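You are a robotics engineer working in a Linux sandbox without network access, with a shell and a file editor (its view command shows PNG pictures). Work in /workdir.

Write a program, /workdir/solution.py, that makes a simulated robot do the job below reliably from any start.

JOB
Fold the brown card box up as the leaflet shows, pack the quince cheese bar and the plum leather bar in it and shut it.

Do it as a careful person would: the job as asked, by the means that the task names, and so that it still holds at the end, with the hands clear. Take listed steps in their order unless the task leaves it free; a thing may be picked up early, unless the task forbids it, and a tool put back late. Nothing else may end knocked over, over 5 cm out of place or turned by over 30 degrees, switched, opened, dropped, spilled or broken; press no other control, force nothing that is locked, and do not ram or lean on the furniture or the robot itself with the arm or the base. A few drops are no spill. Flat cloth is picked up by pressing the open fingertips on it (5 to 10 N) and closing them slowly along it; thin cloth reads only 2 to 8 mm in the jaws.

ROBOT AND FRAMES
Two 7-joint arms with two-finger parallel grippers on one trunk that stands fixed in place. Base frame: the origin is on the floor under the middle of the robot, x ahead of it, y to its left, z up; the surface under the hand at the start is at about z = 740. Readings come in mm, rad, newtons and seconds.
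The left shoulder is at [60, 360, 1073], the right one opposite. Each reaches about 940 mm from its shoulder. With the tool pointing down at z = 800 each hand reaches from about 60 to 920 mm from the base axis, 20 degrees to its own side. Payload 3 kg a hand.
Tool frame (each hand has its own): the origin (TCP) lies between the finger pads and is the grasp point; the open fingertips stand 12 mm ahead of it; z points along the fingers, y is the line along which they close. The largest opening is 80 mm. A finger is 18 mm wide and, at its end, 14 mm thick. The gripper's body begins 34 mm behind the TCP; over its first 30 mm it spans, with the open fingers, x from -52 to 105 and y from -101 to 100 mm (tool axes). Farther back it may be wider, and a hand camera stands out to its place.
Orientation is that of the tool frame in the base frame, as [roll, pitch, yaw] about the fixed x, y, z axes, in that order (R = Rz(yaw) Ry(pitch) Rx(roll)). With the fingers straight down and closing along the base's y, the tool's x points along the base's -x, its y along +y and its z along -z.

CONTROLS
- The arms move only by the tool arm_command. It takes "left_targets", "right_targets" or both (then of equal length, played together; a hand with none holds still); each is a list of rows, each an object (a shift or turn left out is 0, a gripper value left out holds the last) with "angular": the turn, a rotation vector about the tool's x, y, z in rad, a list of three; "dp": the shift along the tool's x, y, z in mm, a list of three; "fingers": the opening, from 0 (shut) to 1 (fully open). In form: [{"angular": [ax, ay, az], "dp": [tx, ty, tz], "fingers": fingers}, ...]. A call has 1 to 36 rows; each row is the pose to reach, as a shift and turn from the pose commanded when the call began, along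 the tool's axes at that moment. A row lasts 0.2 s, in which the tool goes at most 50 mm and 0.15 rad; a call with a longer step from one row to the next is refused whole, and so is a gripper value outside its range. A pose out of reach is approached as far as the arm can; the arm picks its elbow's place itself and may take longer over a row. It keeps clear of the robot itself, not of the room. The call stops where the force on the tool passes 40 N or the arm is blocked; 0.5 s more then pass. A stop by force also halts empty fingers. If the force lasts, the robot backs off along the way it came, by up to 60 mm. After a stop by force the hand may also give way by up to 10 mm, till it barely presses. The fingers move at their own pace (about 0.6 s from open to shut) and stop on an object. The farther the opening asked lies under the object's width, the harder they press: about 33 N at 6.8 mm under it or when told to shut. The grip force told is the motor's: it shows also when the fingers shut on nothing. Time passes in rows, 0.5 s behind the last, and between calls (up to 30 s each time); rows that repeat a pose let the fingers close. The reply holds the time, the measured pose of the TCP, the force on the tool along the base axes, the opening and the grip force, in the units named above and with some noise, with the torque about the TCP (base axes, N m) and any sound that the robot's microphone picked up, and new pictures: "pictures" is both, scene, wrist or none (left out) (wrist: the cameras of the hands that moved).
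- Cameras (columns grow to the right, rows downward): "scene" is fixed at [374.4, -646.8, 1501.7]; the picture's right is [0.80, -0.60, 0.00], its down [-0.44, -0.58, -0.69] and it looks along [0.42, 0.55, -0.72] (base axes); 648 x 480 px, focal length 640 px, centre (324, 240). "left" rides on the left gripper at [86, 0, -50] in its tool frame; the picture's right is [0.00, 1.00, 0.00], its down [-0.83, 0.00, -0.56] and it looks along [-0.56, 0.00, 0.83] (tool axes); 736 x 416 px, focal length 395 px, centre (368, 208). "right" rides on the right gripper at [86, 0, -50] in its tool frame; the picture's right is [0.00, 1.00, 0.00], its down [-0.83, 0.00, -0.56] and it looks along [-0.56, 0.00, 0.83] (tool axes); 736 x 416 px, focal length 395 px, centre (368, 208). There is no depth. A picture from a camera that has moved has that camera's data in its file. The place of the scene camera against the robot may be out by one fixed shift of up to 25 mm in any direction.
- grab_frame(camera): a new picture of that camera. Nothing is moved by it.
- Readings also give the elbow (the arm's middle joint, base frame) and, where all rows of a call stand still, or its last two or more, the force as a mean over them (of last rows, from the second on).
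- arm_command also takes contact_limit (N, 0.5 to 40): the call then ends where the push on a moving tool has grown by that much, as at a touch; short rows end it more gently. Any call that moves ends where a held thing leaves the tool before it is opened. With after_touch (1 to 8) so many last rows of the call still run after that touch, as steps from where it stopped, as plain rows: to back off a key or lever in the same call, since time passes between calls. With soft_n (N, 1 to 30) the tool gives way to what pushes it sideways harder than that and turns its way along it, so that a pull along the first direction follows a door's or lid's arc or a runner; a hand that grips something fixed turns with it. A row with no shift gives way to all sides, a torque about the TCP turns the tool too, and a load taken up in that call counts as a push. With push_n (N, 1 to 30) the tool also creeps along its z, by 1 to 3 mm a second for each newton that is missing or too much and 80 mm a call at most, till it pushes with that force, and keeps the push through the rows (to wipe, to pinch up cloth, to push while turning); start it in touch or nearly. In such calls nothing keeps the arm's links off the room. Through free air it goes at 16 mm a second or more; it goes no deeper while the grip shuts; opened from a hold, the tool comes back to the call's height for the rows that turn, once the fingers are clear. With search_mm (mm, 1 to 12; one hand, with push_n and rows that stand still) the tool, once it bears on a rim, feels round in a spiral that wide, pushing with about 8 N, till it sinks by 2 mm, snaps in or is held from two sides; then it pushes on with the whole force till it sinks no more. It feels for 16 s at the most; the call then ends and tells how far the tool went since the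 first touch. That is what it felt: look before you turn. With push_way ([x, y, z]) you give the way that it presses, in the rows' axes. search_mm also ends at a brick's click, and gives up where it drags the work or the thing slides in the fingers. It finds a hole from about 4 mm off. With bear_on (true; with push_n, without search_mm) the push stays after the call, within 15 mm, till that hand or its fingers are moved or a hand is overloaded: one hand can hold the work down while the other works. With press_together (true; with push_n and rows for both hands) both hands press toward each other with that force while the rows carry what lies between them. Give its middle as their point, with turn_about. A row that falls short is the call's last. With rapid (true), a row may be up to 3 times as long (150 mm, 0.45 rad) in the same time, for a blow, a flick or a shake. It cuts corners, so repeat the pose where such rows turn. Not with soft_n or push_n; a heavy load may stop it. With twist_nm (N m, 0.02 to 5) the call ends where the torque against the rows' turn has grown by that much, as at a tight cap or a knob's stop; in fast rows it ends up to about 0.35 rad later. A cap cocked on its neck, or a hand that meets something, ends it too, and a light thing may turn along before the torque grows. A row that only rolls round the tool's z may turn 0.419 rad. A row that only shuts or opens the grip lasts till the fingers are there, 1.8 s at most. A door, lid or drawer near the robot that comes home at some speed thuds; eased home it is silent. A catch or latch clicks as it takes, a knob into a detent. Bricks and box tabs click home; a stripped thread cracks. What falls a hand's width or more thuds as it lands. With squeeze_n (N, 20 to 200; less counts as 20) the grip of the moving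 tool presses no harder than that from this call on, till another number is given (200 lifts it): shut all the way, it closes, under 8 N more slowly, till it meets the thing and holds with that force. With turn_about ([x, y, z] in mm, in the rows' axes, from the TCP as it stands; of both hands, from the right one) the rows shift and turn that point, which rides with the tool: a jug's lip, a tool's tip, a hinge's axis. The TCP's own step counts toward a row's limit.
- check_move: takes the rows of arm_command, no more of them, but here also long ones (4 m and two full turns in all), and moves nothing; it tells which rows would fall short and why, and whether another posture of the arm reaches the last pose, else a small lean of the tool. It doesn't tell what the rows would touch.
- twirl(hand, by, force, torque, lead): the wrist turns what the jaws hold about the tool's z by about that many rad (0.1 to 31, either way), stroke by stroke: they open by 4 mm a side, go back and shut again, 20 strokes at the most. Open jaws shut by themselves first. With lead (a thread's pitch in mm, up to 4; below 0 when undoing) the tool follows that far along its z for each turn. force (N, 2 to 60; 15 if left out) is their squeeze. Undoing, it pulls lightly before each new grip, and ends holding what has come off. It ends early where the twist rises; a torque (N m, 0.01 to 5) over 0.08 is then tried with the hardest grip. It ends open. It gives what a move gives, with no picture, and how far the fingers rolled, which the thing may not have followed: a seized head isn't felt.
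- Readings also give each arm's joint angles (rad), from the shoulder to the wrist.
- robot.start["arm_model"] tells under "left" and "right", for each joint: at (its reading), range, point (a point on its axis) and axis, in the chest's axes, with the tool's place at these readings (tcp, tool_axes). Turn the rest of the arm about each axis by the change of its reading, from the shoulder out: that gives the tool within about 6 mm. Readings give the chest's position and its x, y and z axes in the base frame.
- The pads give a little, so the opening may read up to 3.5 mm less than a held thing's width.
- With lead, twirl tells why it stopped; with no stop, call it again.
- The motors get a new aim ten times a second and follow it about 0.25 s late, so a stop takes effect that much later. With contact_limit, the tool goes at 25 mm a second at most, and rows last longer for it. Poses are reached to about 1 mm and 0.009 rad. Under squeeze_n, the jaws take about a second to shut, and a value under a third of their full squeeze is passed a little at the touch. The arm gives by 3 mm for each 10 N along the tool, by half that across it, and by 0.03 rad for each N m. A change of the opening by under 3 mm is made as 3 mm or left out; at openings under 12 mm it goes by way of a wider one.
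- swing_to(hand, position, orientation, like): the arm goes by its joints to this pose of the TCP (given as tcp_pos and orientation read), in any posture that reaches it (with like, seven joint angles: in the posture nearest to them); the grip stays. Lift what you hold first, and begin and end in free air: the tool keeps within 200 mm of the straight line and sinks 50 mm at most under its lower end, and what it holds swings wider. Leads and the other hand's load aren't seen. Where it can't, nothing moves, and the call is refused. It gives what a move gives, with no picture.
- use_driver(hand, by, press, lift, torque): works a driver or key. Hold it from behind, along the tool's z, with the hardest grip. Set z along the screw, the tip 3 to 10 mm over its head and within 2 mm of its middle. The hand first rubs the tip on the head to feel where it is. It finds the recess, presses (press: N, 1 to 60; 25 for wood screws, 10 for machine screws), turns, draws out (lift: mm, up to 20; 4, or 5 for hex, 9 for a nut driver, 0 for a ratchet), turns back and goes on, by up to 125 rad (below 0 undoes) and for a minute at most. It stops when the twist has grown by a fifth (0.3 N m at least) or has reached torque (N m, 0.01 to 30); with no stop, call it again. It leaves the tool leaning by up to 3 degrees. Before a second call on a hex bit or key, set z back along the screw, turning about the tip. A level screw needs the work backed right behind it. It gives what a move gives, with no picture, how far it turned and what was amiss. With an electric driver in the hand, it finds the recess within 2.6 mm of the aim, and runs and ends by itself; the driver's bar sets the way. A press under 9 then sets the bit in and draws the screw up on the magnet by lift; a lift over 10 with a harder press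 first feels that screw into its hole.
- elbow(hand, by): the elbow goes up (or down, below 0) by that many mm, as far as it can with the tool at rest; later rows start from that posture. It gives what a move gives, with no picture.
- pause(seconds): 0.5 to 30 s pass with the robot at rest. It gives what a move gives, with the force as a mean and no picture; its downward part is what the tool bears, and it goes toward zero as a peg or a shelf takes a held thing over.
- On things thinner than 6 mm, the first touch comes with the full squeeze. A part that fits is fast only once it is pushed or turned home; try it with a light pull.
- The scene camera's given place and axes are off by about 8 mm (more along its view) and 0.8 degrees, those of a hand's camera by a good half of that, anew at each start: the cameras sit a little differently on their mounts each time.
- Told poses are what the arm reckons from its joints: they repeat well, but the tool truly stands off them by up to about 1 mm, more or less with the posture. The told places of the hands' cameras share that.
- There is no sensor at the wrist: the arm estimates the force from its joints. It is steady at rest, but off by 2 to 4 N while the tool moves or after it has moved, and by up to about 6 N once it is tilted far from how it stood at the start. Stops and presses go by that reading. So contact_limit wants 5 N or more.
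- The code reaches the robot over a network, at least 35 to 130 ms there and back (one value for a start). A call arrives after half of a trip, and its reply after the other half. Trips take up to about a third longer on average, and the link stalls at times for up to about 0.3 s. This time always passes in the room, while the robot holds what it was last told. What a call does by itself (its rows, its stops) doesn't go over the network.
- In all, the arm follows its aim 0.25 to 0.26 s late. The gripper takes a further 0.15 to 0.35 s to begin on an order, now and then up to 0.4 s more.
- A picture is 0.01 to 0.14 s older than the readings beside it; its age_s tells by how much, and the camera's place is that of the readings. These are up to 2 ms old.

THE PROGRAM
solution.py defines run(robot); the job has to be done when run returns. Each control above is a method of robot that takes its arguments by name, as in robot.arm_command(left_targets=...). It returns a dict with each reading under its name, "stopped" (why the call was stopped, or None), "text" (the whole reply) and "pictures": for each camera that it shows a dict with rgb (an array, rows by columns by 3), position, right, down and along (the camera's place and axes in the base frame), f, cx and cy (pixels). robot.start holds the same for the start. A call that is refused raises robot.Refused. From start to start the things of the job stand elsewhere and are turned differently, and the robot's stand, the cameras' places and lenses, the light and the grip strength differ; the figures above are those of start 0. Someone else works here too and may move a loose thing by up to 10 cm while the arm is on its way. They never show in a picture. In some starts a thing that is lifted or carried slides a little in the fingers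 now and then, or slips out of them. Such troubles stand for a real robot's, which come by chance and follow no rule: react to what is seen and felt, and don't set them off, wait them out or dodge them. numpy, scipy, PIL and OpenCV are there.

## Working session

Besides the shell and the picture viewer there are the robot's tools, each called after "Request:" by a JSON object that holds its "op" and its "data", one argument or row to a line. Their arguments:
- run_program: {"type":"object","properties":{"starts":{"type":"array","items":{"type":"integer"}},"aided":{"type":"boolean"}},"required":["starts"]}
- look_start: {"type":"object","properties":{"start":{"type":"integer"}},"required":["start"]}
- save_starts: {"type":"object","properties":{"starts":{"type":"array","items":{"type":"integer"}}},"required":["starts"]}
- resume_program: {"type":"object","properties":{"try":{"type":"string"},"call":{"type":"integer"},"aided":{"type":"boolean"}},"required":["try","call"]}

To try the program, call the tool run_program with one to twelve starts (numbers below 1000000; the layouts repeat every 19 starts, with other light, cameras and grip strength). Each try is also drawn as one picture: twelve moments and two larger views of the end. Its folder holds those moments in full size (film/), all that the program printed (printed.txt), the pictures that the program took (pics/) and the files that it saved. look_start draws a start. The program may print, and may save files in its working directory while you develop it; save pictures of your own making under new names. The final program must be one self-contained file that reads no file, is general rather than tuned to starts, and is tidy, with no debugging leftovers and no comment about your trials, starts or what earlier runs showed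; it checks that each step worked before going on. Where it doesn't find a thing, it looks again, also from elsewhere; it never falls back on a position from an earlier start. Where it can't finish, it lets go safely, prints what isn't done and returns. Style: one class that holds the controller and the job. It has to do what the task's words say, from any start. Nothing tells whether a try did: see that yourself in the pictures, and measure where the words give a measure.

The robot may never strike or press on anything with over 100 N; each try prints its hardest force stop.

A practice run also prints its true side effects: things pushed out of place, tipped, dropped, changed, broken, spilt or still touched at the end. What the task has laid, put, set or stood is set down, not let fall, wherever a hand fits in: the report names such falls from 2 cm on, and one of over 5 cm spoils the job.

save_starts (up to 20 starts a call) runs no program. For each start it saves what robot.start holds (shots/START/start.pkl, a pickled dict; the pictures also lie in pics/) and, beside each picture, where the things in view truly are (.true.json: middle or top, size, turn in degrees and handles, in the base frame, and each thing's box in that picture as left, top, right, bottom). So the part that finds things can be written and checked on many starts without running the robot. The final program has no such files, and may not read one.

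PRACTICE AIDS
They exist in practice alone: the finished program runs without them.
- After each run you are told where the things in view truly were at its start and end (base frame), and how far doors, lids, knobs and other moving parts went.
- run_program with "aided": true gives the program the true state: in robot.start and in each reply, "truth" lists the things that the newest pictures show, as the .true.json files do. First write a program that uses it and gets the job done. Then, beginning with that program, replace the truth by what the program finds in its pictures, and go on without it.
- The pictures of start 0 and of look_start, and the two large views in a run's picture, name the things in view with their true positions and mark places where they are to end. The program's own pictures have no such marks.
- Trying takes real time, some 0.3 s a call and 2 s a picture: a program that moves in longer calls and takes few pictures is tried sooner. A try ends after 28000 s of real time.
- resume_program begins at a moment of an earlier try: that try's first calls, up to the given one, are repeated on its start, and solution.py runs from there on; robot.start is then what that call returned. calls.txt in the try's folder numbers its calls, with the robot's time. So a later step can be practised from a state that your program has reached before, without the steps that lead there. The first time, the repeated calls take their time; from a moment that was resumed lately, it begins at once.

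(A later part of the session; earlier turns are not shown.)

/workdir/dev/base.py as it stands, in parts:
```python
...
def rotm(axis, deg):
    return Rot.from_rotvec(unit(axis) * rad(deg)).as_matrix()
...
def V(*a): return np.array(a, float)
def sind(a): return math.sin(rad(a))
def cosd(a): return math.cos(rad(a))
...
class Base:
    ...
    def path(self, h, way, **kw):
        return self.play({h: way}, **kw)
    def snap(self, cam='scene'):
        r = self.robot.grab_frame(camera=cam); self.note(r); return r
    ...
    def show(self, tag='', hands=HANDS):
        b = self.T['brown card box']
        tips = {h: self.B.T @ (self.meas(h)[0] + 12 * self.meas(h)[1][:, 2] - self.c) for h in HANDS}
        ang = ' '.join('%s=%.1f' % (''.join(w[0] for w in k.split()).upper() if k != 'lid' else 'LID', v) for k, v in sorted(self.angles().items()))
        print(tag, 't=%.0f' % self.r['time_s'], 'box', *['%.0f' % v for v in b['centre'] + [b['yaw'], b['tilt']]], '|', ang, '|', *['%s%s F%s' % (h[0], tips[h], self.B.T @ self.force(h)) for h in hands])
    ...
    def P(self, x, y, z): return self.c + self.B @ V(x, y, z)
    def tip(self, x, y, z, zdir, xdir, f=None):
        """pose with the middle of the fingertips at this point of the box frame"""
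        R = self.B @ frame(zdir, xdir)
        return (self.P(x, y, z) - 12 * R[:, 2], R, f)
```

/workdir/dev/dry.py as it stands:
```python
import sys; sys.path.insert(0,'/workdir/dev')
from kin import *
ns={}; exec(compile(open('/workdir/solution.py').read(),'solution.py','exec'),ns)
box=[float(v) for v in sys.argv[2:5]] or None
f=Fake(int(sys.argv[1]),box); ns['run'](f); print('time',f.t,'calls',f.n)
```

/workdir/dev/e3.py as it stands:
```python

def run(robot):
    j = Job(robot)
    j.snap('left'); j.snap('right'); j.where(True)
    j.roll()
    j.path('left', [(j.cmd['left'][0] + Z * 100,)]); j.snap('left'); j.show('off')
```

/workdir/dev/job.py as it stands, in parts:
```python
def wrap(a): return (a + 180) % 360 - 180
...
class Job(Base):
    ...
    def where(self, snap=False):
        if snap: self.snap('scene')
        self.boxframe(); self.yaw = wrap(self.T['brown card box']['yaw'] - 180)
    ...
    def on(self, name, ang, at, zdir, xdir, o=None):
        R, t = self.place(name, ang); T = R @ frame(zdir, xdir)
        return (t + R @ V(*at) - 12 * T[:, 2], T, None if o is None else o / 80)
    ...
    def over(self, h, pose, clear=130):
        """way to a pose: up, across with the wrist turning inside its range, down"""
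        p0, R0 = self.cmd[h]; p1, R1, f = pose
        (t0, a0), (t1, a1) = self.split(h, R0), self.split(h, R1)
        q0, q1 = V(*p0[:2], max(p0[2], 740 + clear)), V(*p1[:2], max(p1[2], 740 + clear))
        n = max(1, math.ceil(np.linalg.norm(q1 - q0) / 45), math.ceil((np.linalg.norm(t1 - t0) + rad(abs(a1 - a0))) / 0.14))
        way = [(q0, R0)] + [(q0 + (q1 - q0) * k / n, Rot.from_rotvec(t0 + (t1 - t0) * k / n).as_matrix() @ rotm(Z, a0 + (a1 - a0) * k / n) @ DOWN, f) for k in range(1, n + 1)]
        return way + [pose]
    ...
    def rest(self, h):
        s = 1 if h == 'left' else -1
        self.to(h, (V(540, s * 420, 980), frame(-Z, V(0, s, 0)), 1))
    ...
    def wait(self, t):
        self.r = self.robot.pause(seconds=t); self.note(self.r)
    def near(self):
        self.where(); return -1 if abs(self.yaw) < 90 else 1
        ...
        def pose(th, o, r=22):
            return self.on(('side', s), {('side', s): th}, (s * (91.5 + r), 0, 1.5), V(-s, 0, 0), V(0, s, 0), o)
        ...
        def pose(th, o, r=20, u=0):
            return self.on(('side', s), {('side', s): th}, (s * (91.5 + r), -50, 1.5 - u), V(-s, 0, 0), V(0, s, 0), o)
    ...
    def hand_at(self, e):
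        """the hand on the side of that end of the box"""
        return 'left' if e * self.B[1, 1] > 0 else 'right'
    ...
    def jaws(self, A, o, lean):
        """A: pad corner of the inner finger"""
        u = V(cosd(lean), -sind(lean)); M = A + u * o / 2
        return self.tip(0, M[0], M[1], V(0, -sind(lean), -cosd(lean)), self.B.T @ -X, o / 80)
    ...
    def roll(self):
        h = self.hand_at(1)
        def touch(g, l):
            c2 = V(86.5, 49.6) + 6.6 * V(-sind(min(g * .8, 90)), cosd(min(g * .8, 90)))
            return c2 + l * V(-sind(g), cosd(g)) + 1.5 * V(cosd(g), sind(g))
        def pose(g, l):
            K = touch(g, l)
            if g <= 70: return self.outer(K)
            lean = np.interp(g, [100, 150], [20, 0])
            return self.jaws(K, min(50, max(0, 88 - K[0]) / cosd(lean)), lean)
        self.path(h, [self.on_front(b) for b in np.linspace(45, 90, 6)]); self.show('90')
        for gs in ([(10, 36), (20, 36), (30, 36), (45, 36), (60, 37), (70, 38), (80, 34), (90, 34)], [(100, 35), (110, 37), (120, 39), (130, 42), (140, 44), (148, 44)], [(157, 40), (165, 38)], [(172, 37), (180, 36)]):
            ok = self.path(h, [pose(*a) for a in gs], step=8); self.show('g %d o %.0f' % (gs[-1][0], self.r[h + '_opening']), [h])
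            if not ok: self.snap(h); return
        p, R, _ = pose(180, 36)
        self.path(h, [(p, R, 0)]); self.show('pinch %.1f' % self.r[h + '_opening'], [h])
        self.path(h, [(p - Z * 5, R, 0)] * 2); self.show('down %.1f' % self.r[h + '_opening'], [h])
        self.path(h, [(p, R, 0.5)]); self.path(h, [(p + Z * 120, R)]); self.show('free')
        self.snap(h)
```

Request:
{"op": "resume_program", "data": {
  "try": "027_start14",
  "call": 110,
  "aided": true
}}

```text
start 14: the program ran to its end; ended at 247 s after 16 calls; force stops 0; side effects: none; picture: runs/030_start14/film.png
truly, at the start (base frame, mm): brown card box middle [729.0, -227.0, 741.0], turned -179.0 degrees; quince cheese bar middle [818.0, 205.0, 750.0], turned -9.0 degrees; brown card box inside top [729.0, -229.0, 743.0], turned -179.0 degrees; plum leather bar middle [890.0, 91.0, 750.0], turned -19.0 degrees; brown card box right side middle [613.0, -229.0, 741.0], turned to 0.0 degrees (shut 90.0, open 0.0); brown card box right back ear middle [615.0, -339.0, 741.0], turned to 0.0 degrees (shut 90.0, open 0.0); brown card box right front ear middle [612.0, -116.0, 741.0], turned to -0.0 degrees (shut 90.0, open 0.0); brown card box back wall middle [730.0, -338.0, 741.0], turned to -0.0 degrees (shut 90.0, open 0.0); brown card box right lid wing middle [626.0, -448.0, 741.0], turned to 0.0 degrees (shut 90.0, open 0.0); brown card box front wall middle [727.0, -116.0, 741.0], turned to -0.0 degrees (shut 90.0, open 0.0); brown card box wall top middle [727.0, -89.0, 741.0], turned to -0.0 degrees (shut 90.0, open 0.0); brown card box inner wall middle [726.0, -62.0, 741.0], turned to 0.0 degrees (shut 90.0, open 0.0); brown card box lid middle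 [732.0, -443.0, 741.0], turned to 0.0 degrees (shut 90.0, open 0.0); brown card box left side middle [844.0, -225.0, 741.0], turned to 0.0 degrees (shut 90.0, open 0.0); brown card box left back ear middle [846.0, -336.0, 741.0], turned to 0.0 degrees (shut 90.0, open 0.0); brown card box left front ear middle [843.0, -113.0, 741.0], turned to -0.0 degrees (shut 90.0, open 0.0)
truly, at the end (base frame, mm): brown card box middle [595.0, -76.0, 741.0], turned 0.0 degrees; quince cheese bar middle [818.0, 205.0, 750.0], turned -9.0 degrees; brown card box inside top [595.0, -74.0, 743.0], turned 0.0 degrees; plum leather bar middle [890.0, 91.0, 750.0], turned -19.0 degrees; brown card box inner wall middle [595.0, -170.0, 798.0], turned to 44.1 degrees (shut 90.0, open 0.0); brown card box wall top middle [595.0, -192.0, 782.0], turned to 53.9 degrees (shut 90.0, open 0.0); brown card box front wall middle [595.0, -178.0, 760.0], turned to 51.5 degrees (shut 90.0, open 0.0); brown card box right front ear middle [661.0, -163.0, 770.0], turned to 83.6 degrees (shut 90.0, open 0.0); brown card box left front ear middle [528.0, -163.0, 770.0], turned to 83.6 degrees (shut 90.0, open 0.0); brown card box right back ear middle [664.0, 14.0, 769.0], turned to 75.8 degrees (shut 90.0, open 0.0); brown card box left back ear middle [525.0, 14.0, 769.0], turned to 75.8 degrees (shut 90.0, open 0.0); brown card box back wall middle [594.0, 35.0, 741.0], turned to -0.0 degrees (shut 90.0, open 0.0); brown card box left side middle [499.0, -76.0, 765.0], turned to 81.2 degrees (shut 90.0, open 0.0); brown card box right side middle [690.0, -76.0, 765.0], turned to 81.0 degrees (shut 90.0, open 0.0); brown card box lid middle [594.0, 140.0, 741.0], turned to -0.0 degrees (shut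 90.0, open 0.0); brown card box right lid wing middle [700.0, 143.0, 742.0], turned to 0.6 degrees (shut 90.0, open 0.0)
truly, parts that move: brown card box right side turns from 90 (shut) to 0 (open) degrees: 0 at the start, 0 to 91.6 on the way, 81 at the end; brown card box right back ear turns from 90 (shut) to 0 (open) degrees: 0 at the start, 0 to 84.3 on the way, 75.8 at the end; brown card box right front ear turns from 90 (shut) to 0 (open) degrees: -0 at the start, -0 to 90.3 on the way, 83.6 at the end; brown card box back wall turns from 90 (shut) to 0 (open) degrees: -0 at the start, -0 to 0.7 on the way, -0 at the end; brown card box right lid wing turns from 90 (shut) to 0 (open) degrees: 0 at the start, 0 to 0.7 on the way, 0.6 at the end; brown card box front wall turns from 90 (shut) to 0 (open) degrees: -0 at the start, -0 to 90.5 on the way, 51.5 at the end; brown card box wall top turns from 90 (shut) to 0 (open) degrees: -0 at the start, -0 to 98.2 on the way, 53.9 at the end; brown card box inner wall turns from 90 (shut) to 0 (open) degrees: 0 at the start, 0 to 84.3 on the way, 44.1 at the end
90 t=233 box 594 -51 742 0 1 | FW=86.9 IW=2.8 LBE=83.2 LFE=89.5 LS=91.1 RBE=82.2 RFE=89.4 RS=89.6 WT=3.6 | l[ -0.7 -87.5  40.1] F[ 2.9 -0.3 10.2] r[ -0.4 125.   79. ] F[-1.3  3.6  0. ]
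g 90 o 44 t=236 box 594 -51 741 0 0 | FW=90.5 IW=10.4 LBE=83.0 LFE=90.2 LS=91.0 RBE=82.0 RFE=90.3 RS=89.6 WT=75.2 | r[-0.8 67.7 47.4] F[-1.1  4.4  4.3]
   (left the tool)
g 148 o 32 t=239 box 595 -50 741 0 0 | FW=90.4 IW=47.6 LBE=85.2 LFE=89.9 LS=91.6 RBE=84.3 RFE=89.9 RS=91.4 WT=98.2 | r[-1.3 70.7 15.5] F[-2.3  0.7  5.8]
g 165 o 22 t=240 box 594 -50 741 0 0 | FW=88.7 IW=63.6 LBE=83.4 LFE=89.6 LS=91.6 RBE=83.3 RFE=89.6 RS=91.6 WT=95.7 | r[-0.8 76.8 14.6] F[0.8 0.4 4.6]
g 180 o 18 t=242 box 594 -54 742 0 0 | FW=89.5 IW=82.2 LBE=79.4 LFE=89.6 LS=91.6 RBE=79.1 RFE=89.6 RS=91.4 WT=82.4 | r[-0.6 81.6 15. ] F[-0.9 -2.1  3.4]
pinch 18.5 t=242 box 594 -54 741 0 0 | FW=89.6 IW=83.0 LBE=79.3 LFE=89.6 LS=91.6 RBE=79.0 RFE=89.6 RS=91.4 WT=81.7 | r[-0.7 81.7 15. ] F[-1.2 -1.9  3.5]
down 18.2 t=243 box 594 -54 741 0 0 | FW=89.8 IW=84.3 LBE=79.1 LFE=89.6 LS=91.6 RBE=78.9 RFE=89.6 RS=91.5 WT=80.7 | r[-0.7 81.7 15. ] F[ 3.6 -0.6 14.5]
free t=246 box 595 -76 741 0 0 | FW=51.5 IW=44.1 LBE=75.8 LFE=83.9 LS=81.7 RBE=75.8 RFE=83.8 RS=81.5 WT=53.9 | l[ -1.3 -87.3  39.7] F[ 0.7  1.  -4.3] r[ -0.8  83.5 133. ] F[-0.3  1.1  0.4]
off t=247 box 595 -76 741 0 0 | FW=51.5 IW=44.1 LBE=75.8 LFE=83.6 LS=81.2 RBE=75.8 RFE=83.6 RS=81.0 WT=53.9 | l[ -0.7 -87.5 139.9] F[ 0.7 -0.3 -3.5] r[ -0.7  83.4 133. ] F[-0.8  1.4 -0.1]
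```

```bash
cd /workdir && python3 - <<'E'
s=open('dev/job.py').read()
s=s.replace(", [(157, 40), (165, 38)], [(172, 37), (180, 36)]):",", [(157, 40), (165, 38)]):")
i=s.index("        p, R, _ = pose(180, 36)")
s=s[:i]+'''        def rock(lean, o, z=14):
            p, R, _ = self.jaws(V(88, z) - o * V(cosd(lean), -sind(lean)), o, lean)
            return p, R, 0
        for a in ((0, 18), (4, 16), (8, 14), (12, 12), (6, 11), (0, 10), (0, 10, 10)):
            self.path(h, [rock(*a)]); self.show('rock %d o %.1f f %.0f' % (a[0], self.r[h + '_opening'], self.r[h + '_finger_force']), [h])
        p, R, _ = rock(0, 10)
        self.path(h, [(p, R, 0.5)]); self.path(h, [(p + Z * 120, R)]); self.show('free')
        self.snap(h)
'''
open('dev/job.py','w').write(s)
E
cat dev/base.py dev/job.py dev/e3.py > solution.py
```

```text
(no output)
```

Request:
{"op": "resume_program", "data": {
  "try": "027_start14",
  "call": 110,
  "aided": true
}}

```text
start 14: the program ran to its end; ended at 252 s after 20 calls; force stops 0; side effects: none; picture: runs/031_start14/film.png
truly, at the start (base frame, mm): brown card box middle [729.0, -227.0, 741.0], turned -179.0 degrees; quince cheese bar middle [818.0, 205.0, 750.0], turned -9.0 degrees; brown card box inside top [729.0, -229.0, 743.0], turned -179.0 degrees; plum leather bar middle [890.0, 91.0, 750.0], turned -19.0 degrees; brown card box right side middle [613.0, -229.0, 741.0], turned to 0.0 degrees (shut 90.0, open 0.0); brown card box right back ear middle [615.0, -339.0, 741.0], turned to 0.0 degrees (shut 90.0, open 0.0); brown card box right front ear middle [612.0, -116.0, 741.0], turned to -0.0 degrees (shut 90.0, open 0.0); brown card box back wall middle [730.0, -338.0, 741.0], turned to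 -0.0 degrees (shut 90.0, open 0.0); brown card box right lid wing middle [626.0, -448.0, 741.0], turned to 0.0 degrees (shut 90.0, open 0.0); brown card box front wall middle [727.0, -116.0, 741.0], turned to -0.0 degrees (shut 90.0, open 0.0); brown card box wall top middle [727.0, -89.0, 741.0], turned to -0.0 degrees (shut 90.0, open 0.0); brown card box inner wall middle [726.0, -62.0, 741.0], turned to 0.0 degrees (shut 90.0, open 0.0); brown card box lid middle [732.0, -443.0, 741.0], turned to 0.0 degrees (shut 90.0, open 0.0); brown card box left side middle [844.0, -225.0, 741.0], turned to 0.0 degrees (shut 90.0, open 0.0); brown card box left back ear middle [846.0, -336.0, 741.0], turned to 0.0 degrees (shut 90.0, open 0.0); brown card box left front ear middle [843.0, -113.0, 741.0], turned to -0.0 degrees (shut 90.0, open 0.0)
truly, at the end (base frame, mm): brown card box middle [593.0, -51.0, 741.0], turned 0.0 degrees; quince cheese bar middle [818.0, 205.0, 750.0], turned -9.0 degrees; brown card box inside top [593.0, -49.0, 743.0], turned 0.0 degrees; plum leather bar middle [890.0, 91.0, 750.0], turned -19.0 degrees; brown card box wall top middle [593.0, -135.0, 790.0], turned to 80.5 degrees (shut 90.0, open 0.0); brown card box inner wall middle [593.0, -131.0, 767.0], turned to 98.5 degrees (shut 90.0, open 0.0); brown card box front wall middle [593.0, -138.0, 766.0], turned to 89.5 degrees (shut 90.0, open 0.0); brown card box right front ear middle [654.0, -135.0, 765.0], turned to 89.6 degrees (shut 90.0, open 0.0); brown card box left front ear middle [531.0, -134.0, 765.0], turned to 89.6 degrees (shut 90.0, open 0.0); brown card box right back ear middle [658.0, 35.0, 765.0], turned to 81.6 degrees (shut 90.0, open 0.0); brown card box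 left back ear middle [530.0, 36.0, 765.0], turned to 82.0 degrees (shut 90.0, open 0.0); brown card box back wall middle [594.0, 60.0, 741.0], turned to 0.0 degrees (shut 90.0, open 0.0); brown card box right side middle [684.0, -52.0, 766.0], turned to 91.6 degrees (shut 90.0, open 0.0); brown card box left side middle [503.0, -50.0, 766.0], turned to 91.6 degrees (shut 90.0, open 0.0); brown card box lid middle [595.0, 165.0, 741.0], turned to -0.0 degrees (shut 90.0, open 0.0); brown card box right lid wing middle [701.0, 167.0, 742.0], turned to 0.6 degrees (shut 90.0, open 0.0)
truly, parts that move: brown card box right side turns from 90 (shut) to 0 (open) degrees: 0 at the start, 0 to 91.6 on the way, 91.6 at the end; brown card box right back ear turns from 90 (shut) to 0 (open) degrees: 0 at the start, 0 to 83.3 on the way, 81.6 at the end; brown card box right front ear turns from 90 (shut) to 0 (open) degrees: -0 at the start, -0 to 90.2 on the way, 89.6 at the end; brown card box back wall turns from 90 (shut) to 0 (open) degrees: -0 at the start, -0.3 to 0.5 on the way, 0 at the end; brown card box right lid wing turns from 90 (shut) to 0 (open) degrees: 0 at the start, 0 to 0.7 on the way, 0.6 at the end; brown card box front wall turns from 90 (shut) to 0 (open) degrees: -0 at the start, -0 to 90.5 on the way, 89.5 at the end; brown card box wall top turns from 90 (shut) to 0 (open) degrees: -0 at the start, -0 to 98.3 on the way, 80.5 at the end; brown card box inner wall turns from 90 (shut) to 0 (open) degrees: 0 at the start, 0 to 110.8 on the way, 98.5 at the end
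90 t=233 box 594 -51 742 0 0 | FW=86.9 IW=2.8 LBE=83.3 LFE=89.5 LS=91.1 RBE=82.2 RFE=89.4 RS=89.6 WT=3.7 | l[ -0.7 -87.4  40.1] F[ 2.9  0.3 10.4] r[  0.1 125.1  78.8] F[-1.3  2.3  0.2]
g 90 o 43 t=236 box 594 -51 741 0 0 | FW=90.5 IW=10.6 LBE=83.1 LFE=90.2 LS=91.0 RBE=82.0 RFE=90.2 RS=89.6 WT=73.7 | r[-1.2 67.8 48.5] F[-1.3  3.   6.5]
   (left the tool)
g 148 o 32 t=239 box 595 -51 741 0 0 | FW=90.5 IW=47.3 LBE=84.4 LFE=90.0 LS=91.3 RBE=83.3 RFE=90.0 RS=90.6 WT=98.3 | r[-1.2 71.8 15.9] F[-2.   2.1  5.4]
g 165 o 22 t=241 box 594 -51 741 -1 0 | FW=88.9 IW=62.0 LBE=84.2 LFE=89.6 LS=91.6 RBE=83.0 RFE=89.6 RS=91.2 WT=96.7 | r[-0.5 77.3 15.3] F[-1.3 -1.   5.5]
rock 0 o 19.2 f 32 t=242 box 594 -51 742 -1 0 | FW=89.7 IW=77.7 LBE=83.7 LFE=89.6 LS=91.6 RBE=82.4 RFE=89.6 RS=91.3 WT=85.1 | r[-0.3 78.5 16. ] F[-3.7  2.   4.4]
rock 4 o 13.5 f 32 t=243 box 594 -50 741 -1 0 | FW=89.1 IW=97.7 LBE=83.4 LFE=89.6 LS=91.6 RBE=82.6 RFE=89.6 RS=91.5 WT=73.8 | r[-0.3 80.5 15.7] F[-1.6  3.4  3.9]
rock 8 o 11.6 f 24 t=244 box 594 -51 742 -1 0 | FW=89.7 IW=107.3 LBE=82.8 LFE=89.6 LS=91.8 RBE=81.9 RFE=89.6 RS=91.6 WT=69.9 | r[-0.  81.5 15.8] F[-3.6  0.6  3.6]
rock 12 o 12.0 f 26 t=245 box 593 -51 742 -1 0 | FW=90.0 IW=110.8 LBE=82.1 LFE=89.6 LS=91.8 RBE=81.2 RFE=89.6 RS=91.6 WT=69.2 | r[ 0.1 82.1 15.8] F[-0.6 -1.6  4.2]
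rock 6 o 10.1 f 36 t=246 box 593 -51 742 -1 0 | FW=89.7 IW=105.1 LBE=82.2 LFE=89.6 LS=91.6 RBE=81.0 RFE=89.6 RS=91.6 WT=75.1 | r[ 0.3 83.  15.2] F[-0.6  0.4  2.7]
   !! ['heard: click, click']
rock 0 o 9.4 f 36 t=247 box 594 -51 741 -1 0 | FW=90.0 IW=100.0 LBE=82.5 LFE=89.6 LS=91.6 RBE=82.1 RFE=89.6 RS=91.6 WT=80.5 | r[ 0.1 83.3 15.1] F[-2.5  1.1  3.4]
rock 0 o 9.4 f 36 t=248 box 594 -51 741 -1 0 | FW=89.9 IW=100.0 LBE=82.1 LFE=89.6 LS=91.6 RBE=81.8 RFE=89.6 RS=91.6 WT=80.5 | r[ 0.1 83.3 15.1] F[ 0.8  1.2 12.6]
free t=250 box 594 -51 741 -1 0 | FW=89.5 IW=98.5 LBE=82.1 LFE=89.6 LS=91.6 RBE=81.7 RFE=89.6 RS=91.6 WT=80.5 | l[ -1.5 -87.6  41. ] F[1.6 0.7 1.5] r[  0.5  83.2 134.2] F[-1.1  1.1  0.8]
off t=251 box 593 -51 741 0 0 | FW=89.5 IW=98.5 LBE=82.0 LFE=89.6 LS=91.6 RBE=81.6 RFE=89.6 RS=91.6 WT=80.5 | l[ -0.9 -87.6 139.7] F[ 0.3  1.5 -2.3] r[  0.3  83.  133.7] F[-2.7  1.2  0.8]
```

```bash
cd /workdir && tail -2 runs/031_start14/calls.txt && cat > dev/lid.py <<'E'
    # ---- lid parts, lid flat on the table
    def own(self, h): return Y * np.sign((self.B.T @ V(0, 1 if h == 'left' else -1, 0))[1])
    def wing(self, last=13, t=6):
        h = self.hand_at(-1); s = self.near(); own = self.own(h); y = -228
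        def pose(th, o, r=18):
            return self.on(('wing', s), {('wing', s): th}, (s * (87 + r), y, 1.5), V(-s, 0, 0), own, o)
        self.path(h, self.over(h, pose(90, 50, 90), 90) + [pose(55, 50, 90), pose(20, 50, 70), pose(20, 50)], astep=0.145)
        self.path(h, [pose(20, 0)])
        self.path(h, [pose(t, 0) for t in np.linspace(20, 100, 11)[1:]], astep=0.145); self.show('bent', [h])
        self.path(h, [pose(80, 0), pose(62, 0), pose(60, 40), pose(60, 40), pose(70, 60, 70)], astep=0.145)
        out = V(s, 0, 0); self.where()
        def fork(phi, o, press):
            M = V(-54, 3 - press) + V(cosd(phi), sind(phi)) * (14 + o / 2)
            return self.tip(*(out * (87 + M[0]) + Z * M[1] + Y * y), out * sind(phi) - Z * cosd(phi), own, o / 80)
        self.path(h, [fork(10, 80, -55), fork(10, 80, -3)])
        steps = list(zip(np.r_[np.linspace(12, 27, 7), [27] * 7], np.linspace(76, last, 14), [8] * 14))
        self.path(h, [fork(10, 80, 2), fork(10, 80, 8), fork(10, 80, 8)] + [fork(*a) for a in steps]); self.wait(t); self.show('flat', [h])
        self.path(h, [fork(*a) for a in steps[-3:2:-2]] + [fork(17, 68, -5), fork(10, 68, -60)]); self.snap(h); self.show('rest', [h])
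    def pinch_roll(self, name, y, x, top, t=0):
        e = int(np.sign(y)); h = self.hand_at(e); s = self.near()
        def pose(b, o, out=0):
            return self.on(name, {name: b}, (s * (x + out), y, 1.5), V(-s, 0, 0), V(0, e, 0), o)
        up = lambda t, dx, dz: self.tip(s * (x + 13 + dx), y, dz, V(-s * sind(t), 0, -cosd(t)), V(0, e, 0), 0.4)
        self.path(h, self.over(h, up(0, 0, 110), 110) + [up(35, 50, 75), up(70, 45, 25), pose(0, 30, 40), pose(0, 30)], astep=0.145); self.show('at', [h])
        self.path(h, [pose(0, 0)])
        self.path(h, [pose(b, 0) for b in np.linspace(0, top, 12)[1:]]); self.show('up', [h])
        if t: self.wait(t)
        self.path(h, [pose(b, 0) for b in np.linspace(top, top / 2, 6)[1:]] + [pose(top / 2, 20)])
        self.path(h, [pose(top / 2, 20, 45), up(70, 50, 45), up(35, 50, 95), up(0, 30, 130)], astep=0.145); self.snap(h); self.show('rest', [h])
    def move(self, h, cx, cy, deg):
        self.where(); s = self.near(); own = self.own(h)
        def pose(o, r=20):
            return self.on(('side', s), {('side', s): 91}, (s * (91.5 + r), -35, 1.5), V(-s, 0, 0), own, o)
        self.path(h, self.over(h, pose(40, 70), 90) + [pose(40)], astep=0.145)
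        self.path(h, [pose(0)])
        p0, R0, _ = pose(0)
        com0 = self.P(0, -70, 0); B1 = rotm(Z, self.yaw + deg); com1 = V(cx, cy, 740) + B1 @ V(0, -70, 0)
        way = []
        n = max(4, int(abs(deg) / 8) + 1)
        for t in np.linspace(0, 1, n + 1)[1:]:
            Q = rotm(Z, deg * t); c = com0 + (com1 - com0) * t
            way.append((c + Q @ (p0 - com0) + Z * (2 if t < 1 else 0), Q @ R0))
        self.c = V(cx, cy, 740); self.B = B1
        self.path(h, way, astep=0.145)
        self.path(h, [pose(40)])
        self.path(h, [pose(40, 75)]); self.where(); self.show('moved', [h])
E
cat > dev/e3.py <<'E'

def run(robot):
    j = Job(robot)
    j.edge = 523.5
    j.snap('left'); j.snap('right'); j.where(True)
    j.rest('right')
    j.move('left', j.edge + 92.7 - 42, -140, -wrap(j.yaw - 180))
    j.pinch_roll('flap', -297.6 - 20, 61, 88)
    j.move('left', j.edge + 87, -70, -wrap(j.yaw - 180))
    j.wing()
    j.move('left', j.edge + 87, 70, 180 - wrap(j.yaw - 180))
    j.rest('left'); j.where(True)
    j.wing()
    j.move('right', j.edge + 92.7 - 25, -50, -j.yaw)
    j.pinch_roll('back', -86.5 - 35, 77, 58, 3)
    j.snap('scene')
E
cat dev/base.py dev/job.py dev/lid.py dev/e3.py > solution.py; python3 dev/dry.py 14 593 -51 180 | grep -E "Error|fake" | head -20
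```

```text
129 251.4 s arm_command
130 251.5 s grab_frame
   [fake call 7]  left SHORT 118 0.81 left LIMIT j6 [1.62, 0.71, -0.84, 2.83, 0.54, -0.53, -0.95]
   [fake call 8]  left SHORT 118 0.81 left LIMIT j6 [1.62, 0.71, -0.84, 2.83, 0.54, -0.53, -0.95]
   [fake call 9]  left SHORT 141 0.83 left LIMIT j6 [1.88, 0.71, -1.17, 2.9, 0.22, -0.53, -1.84]
   [fake call 10]  left SHORT 139 0.80 left LIMIT j6 [1.66, 0.71, -1.02, 2.77, 0.39, -0.53, -2.04]
   [fake call 11]  left SHORT 140 0.80
   [fake call 17]  left SHORT 22 0.11 left LIMIT j6 [2.05, 1.57, -0.77, 2.6, 0.65, -0.55, -0.18]
   [fake call 18]  left SHORT 21 0.11 left LIMIT j6 [2.05, 1.57, -0.77, 2.6, 0.65, -0.55, -0.18]
   [fake call 19]  left SHORT 20 0.11
   [fake call 22]  left LOW 7 hand
   [fake call 30]  left SHORT 21 0.11 left LIMIT j6 [2.04, 1.58, -0.76, 2.6, 0.64, -0.55, -0.17]
   [fake call 31]  left SHORT 20 0.10 left LIMIT j6 [2.04, 1.58, -0.76, 2.6, 0.64, -0.55, -0.17]
   [fake call 32]  left SHORT 19 0.11
   [fake call 35]  left LOW 7 hand
   [fake call 39]  right SHORT 1 0.02 right LIMIT j7 [-0.51, 1.51, 1.32, 1.57, -1.53, 1.31, -3.64]
   [fake call 40]  right SHORT 1 0.02 right LIMIT j7 [-0.51, 1.51, 1.32, 1.57, -1.53, 1.31, -3.64]
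   [fake call 41]  right SHORT 2 0.01 right LIMIT j7 [-0.55, 1.55, 1.47, 1.61, -1.57, 1.46, -3.64]
```

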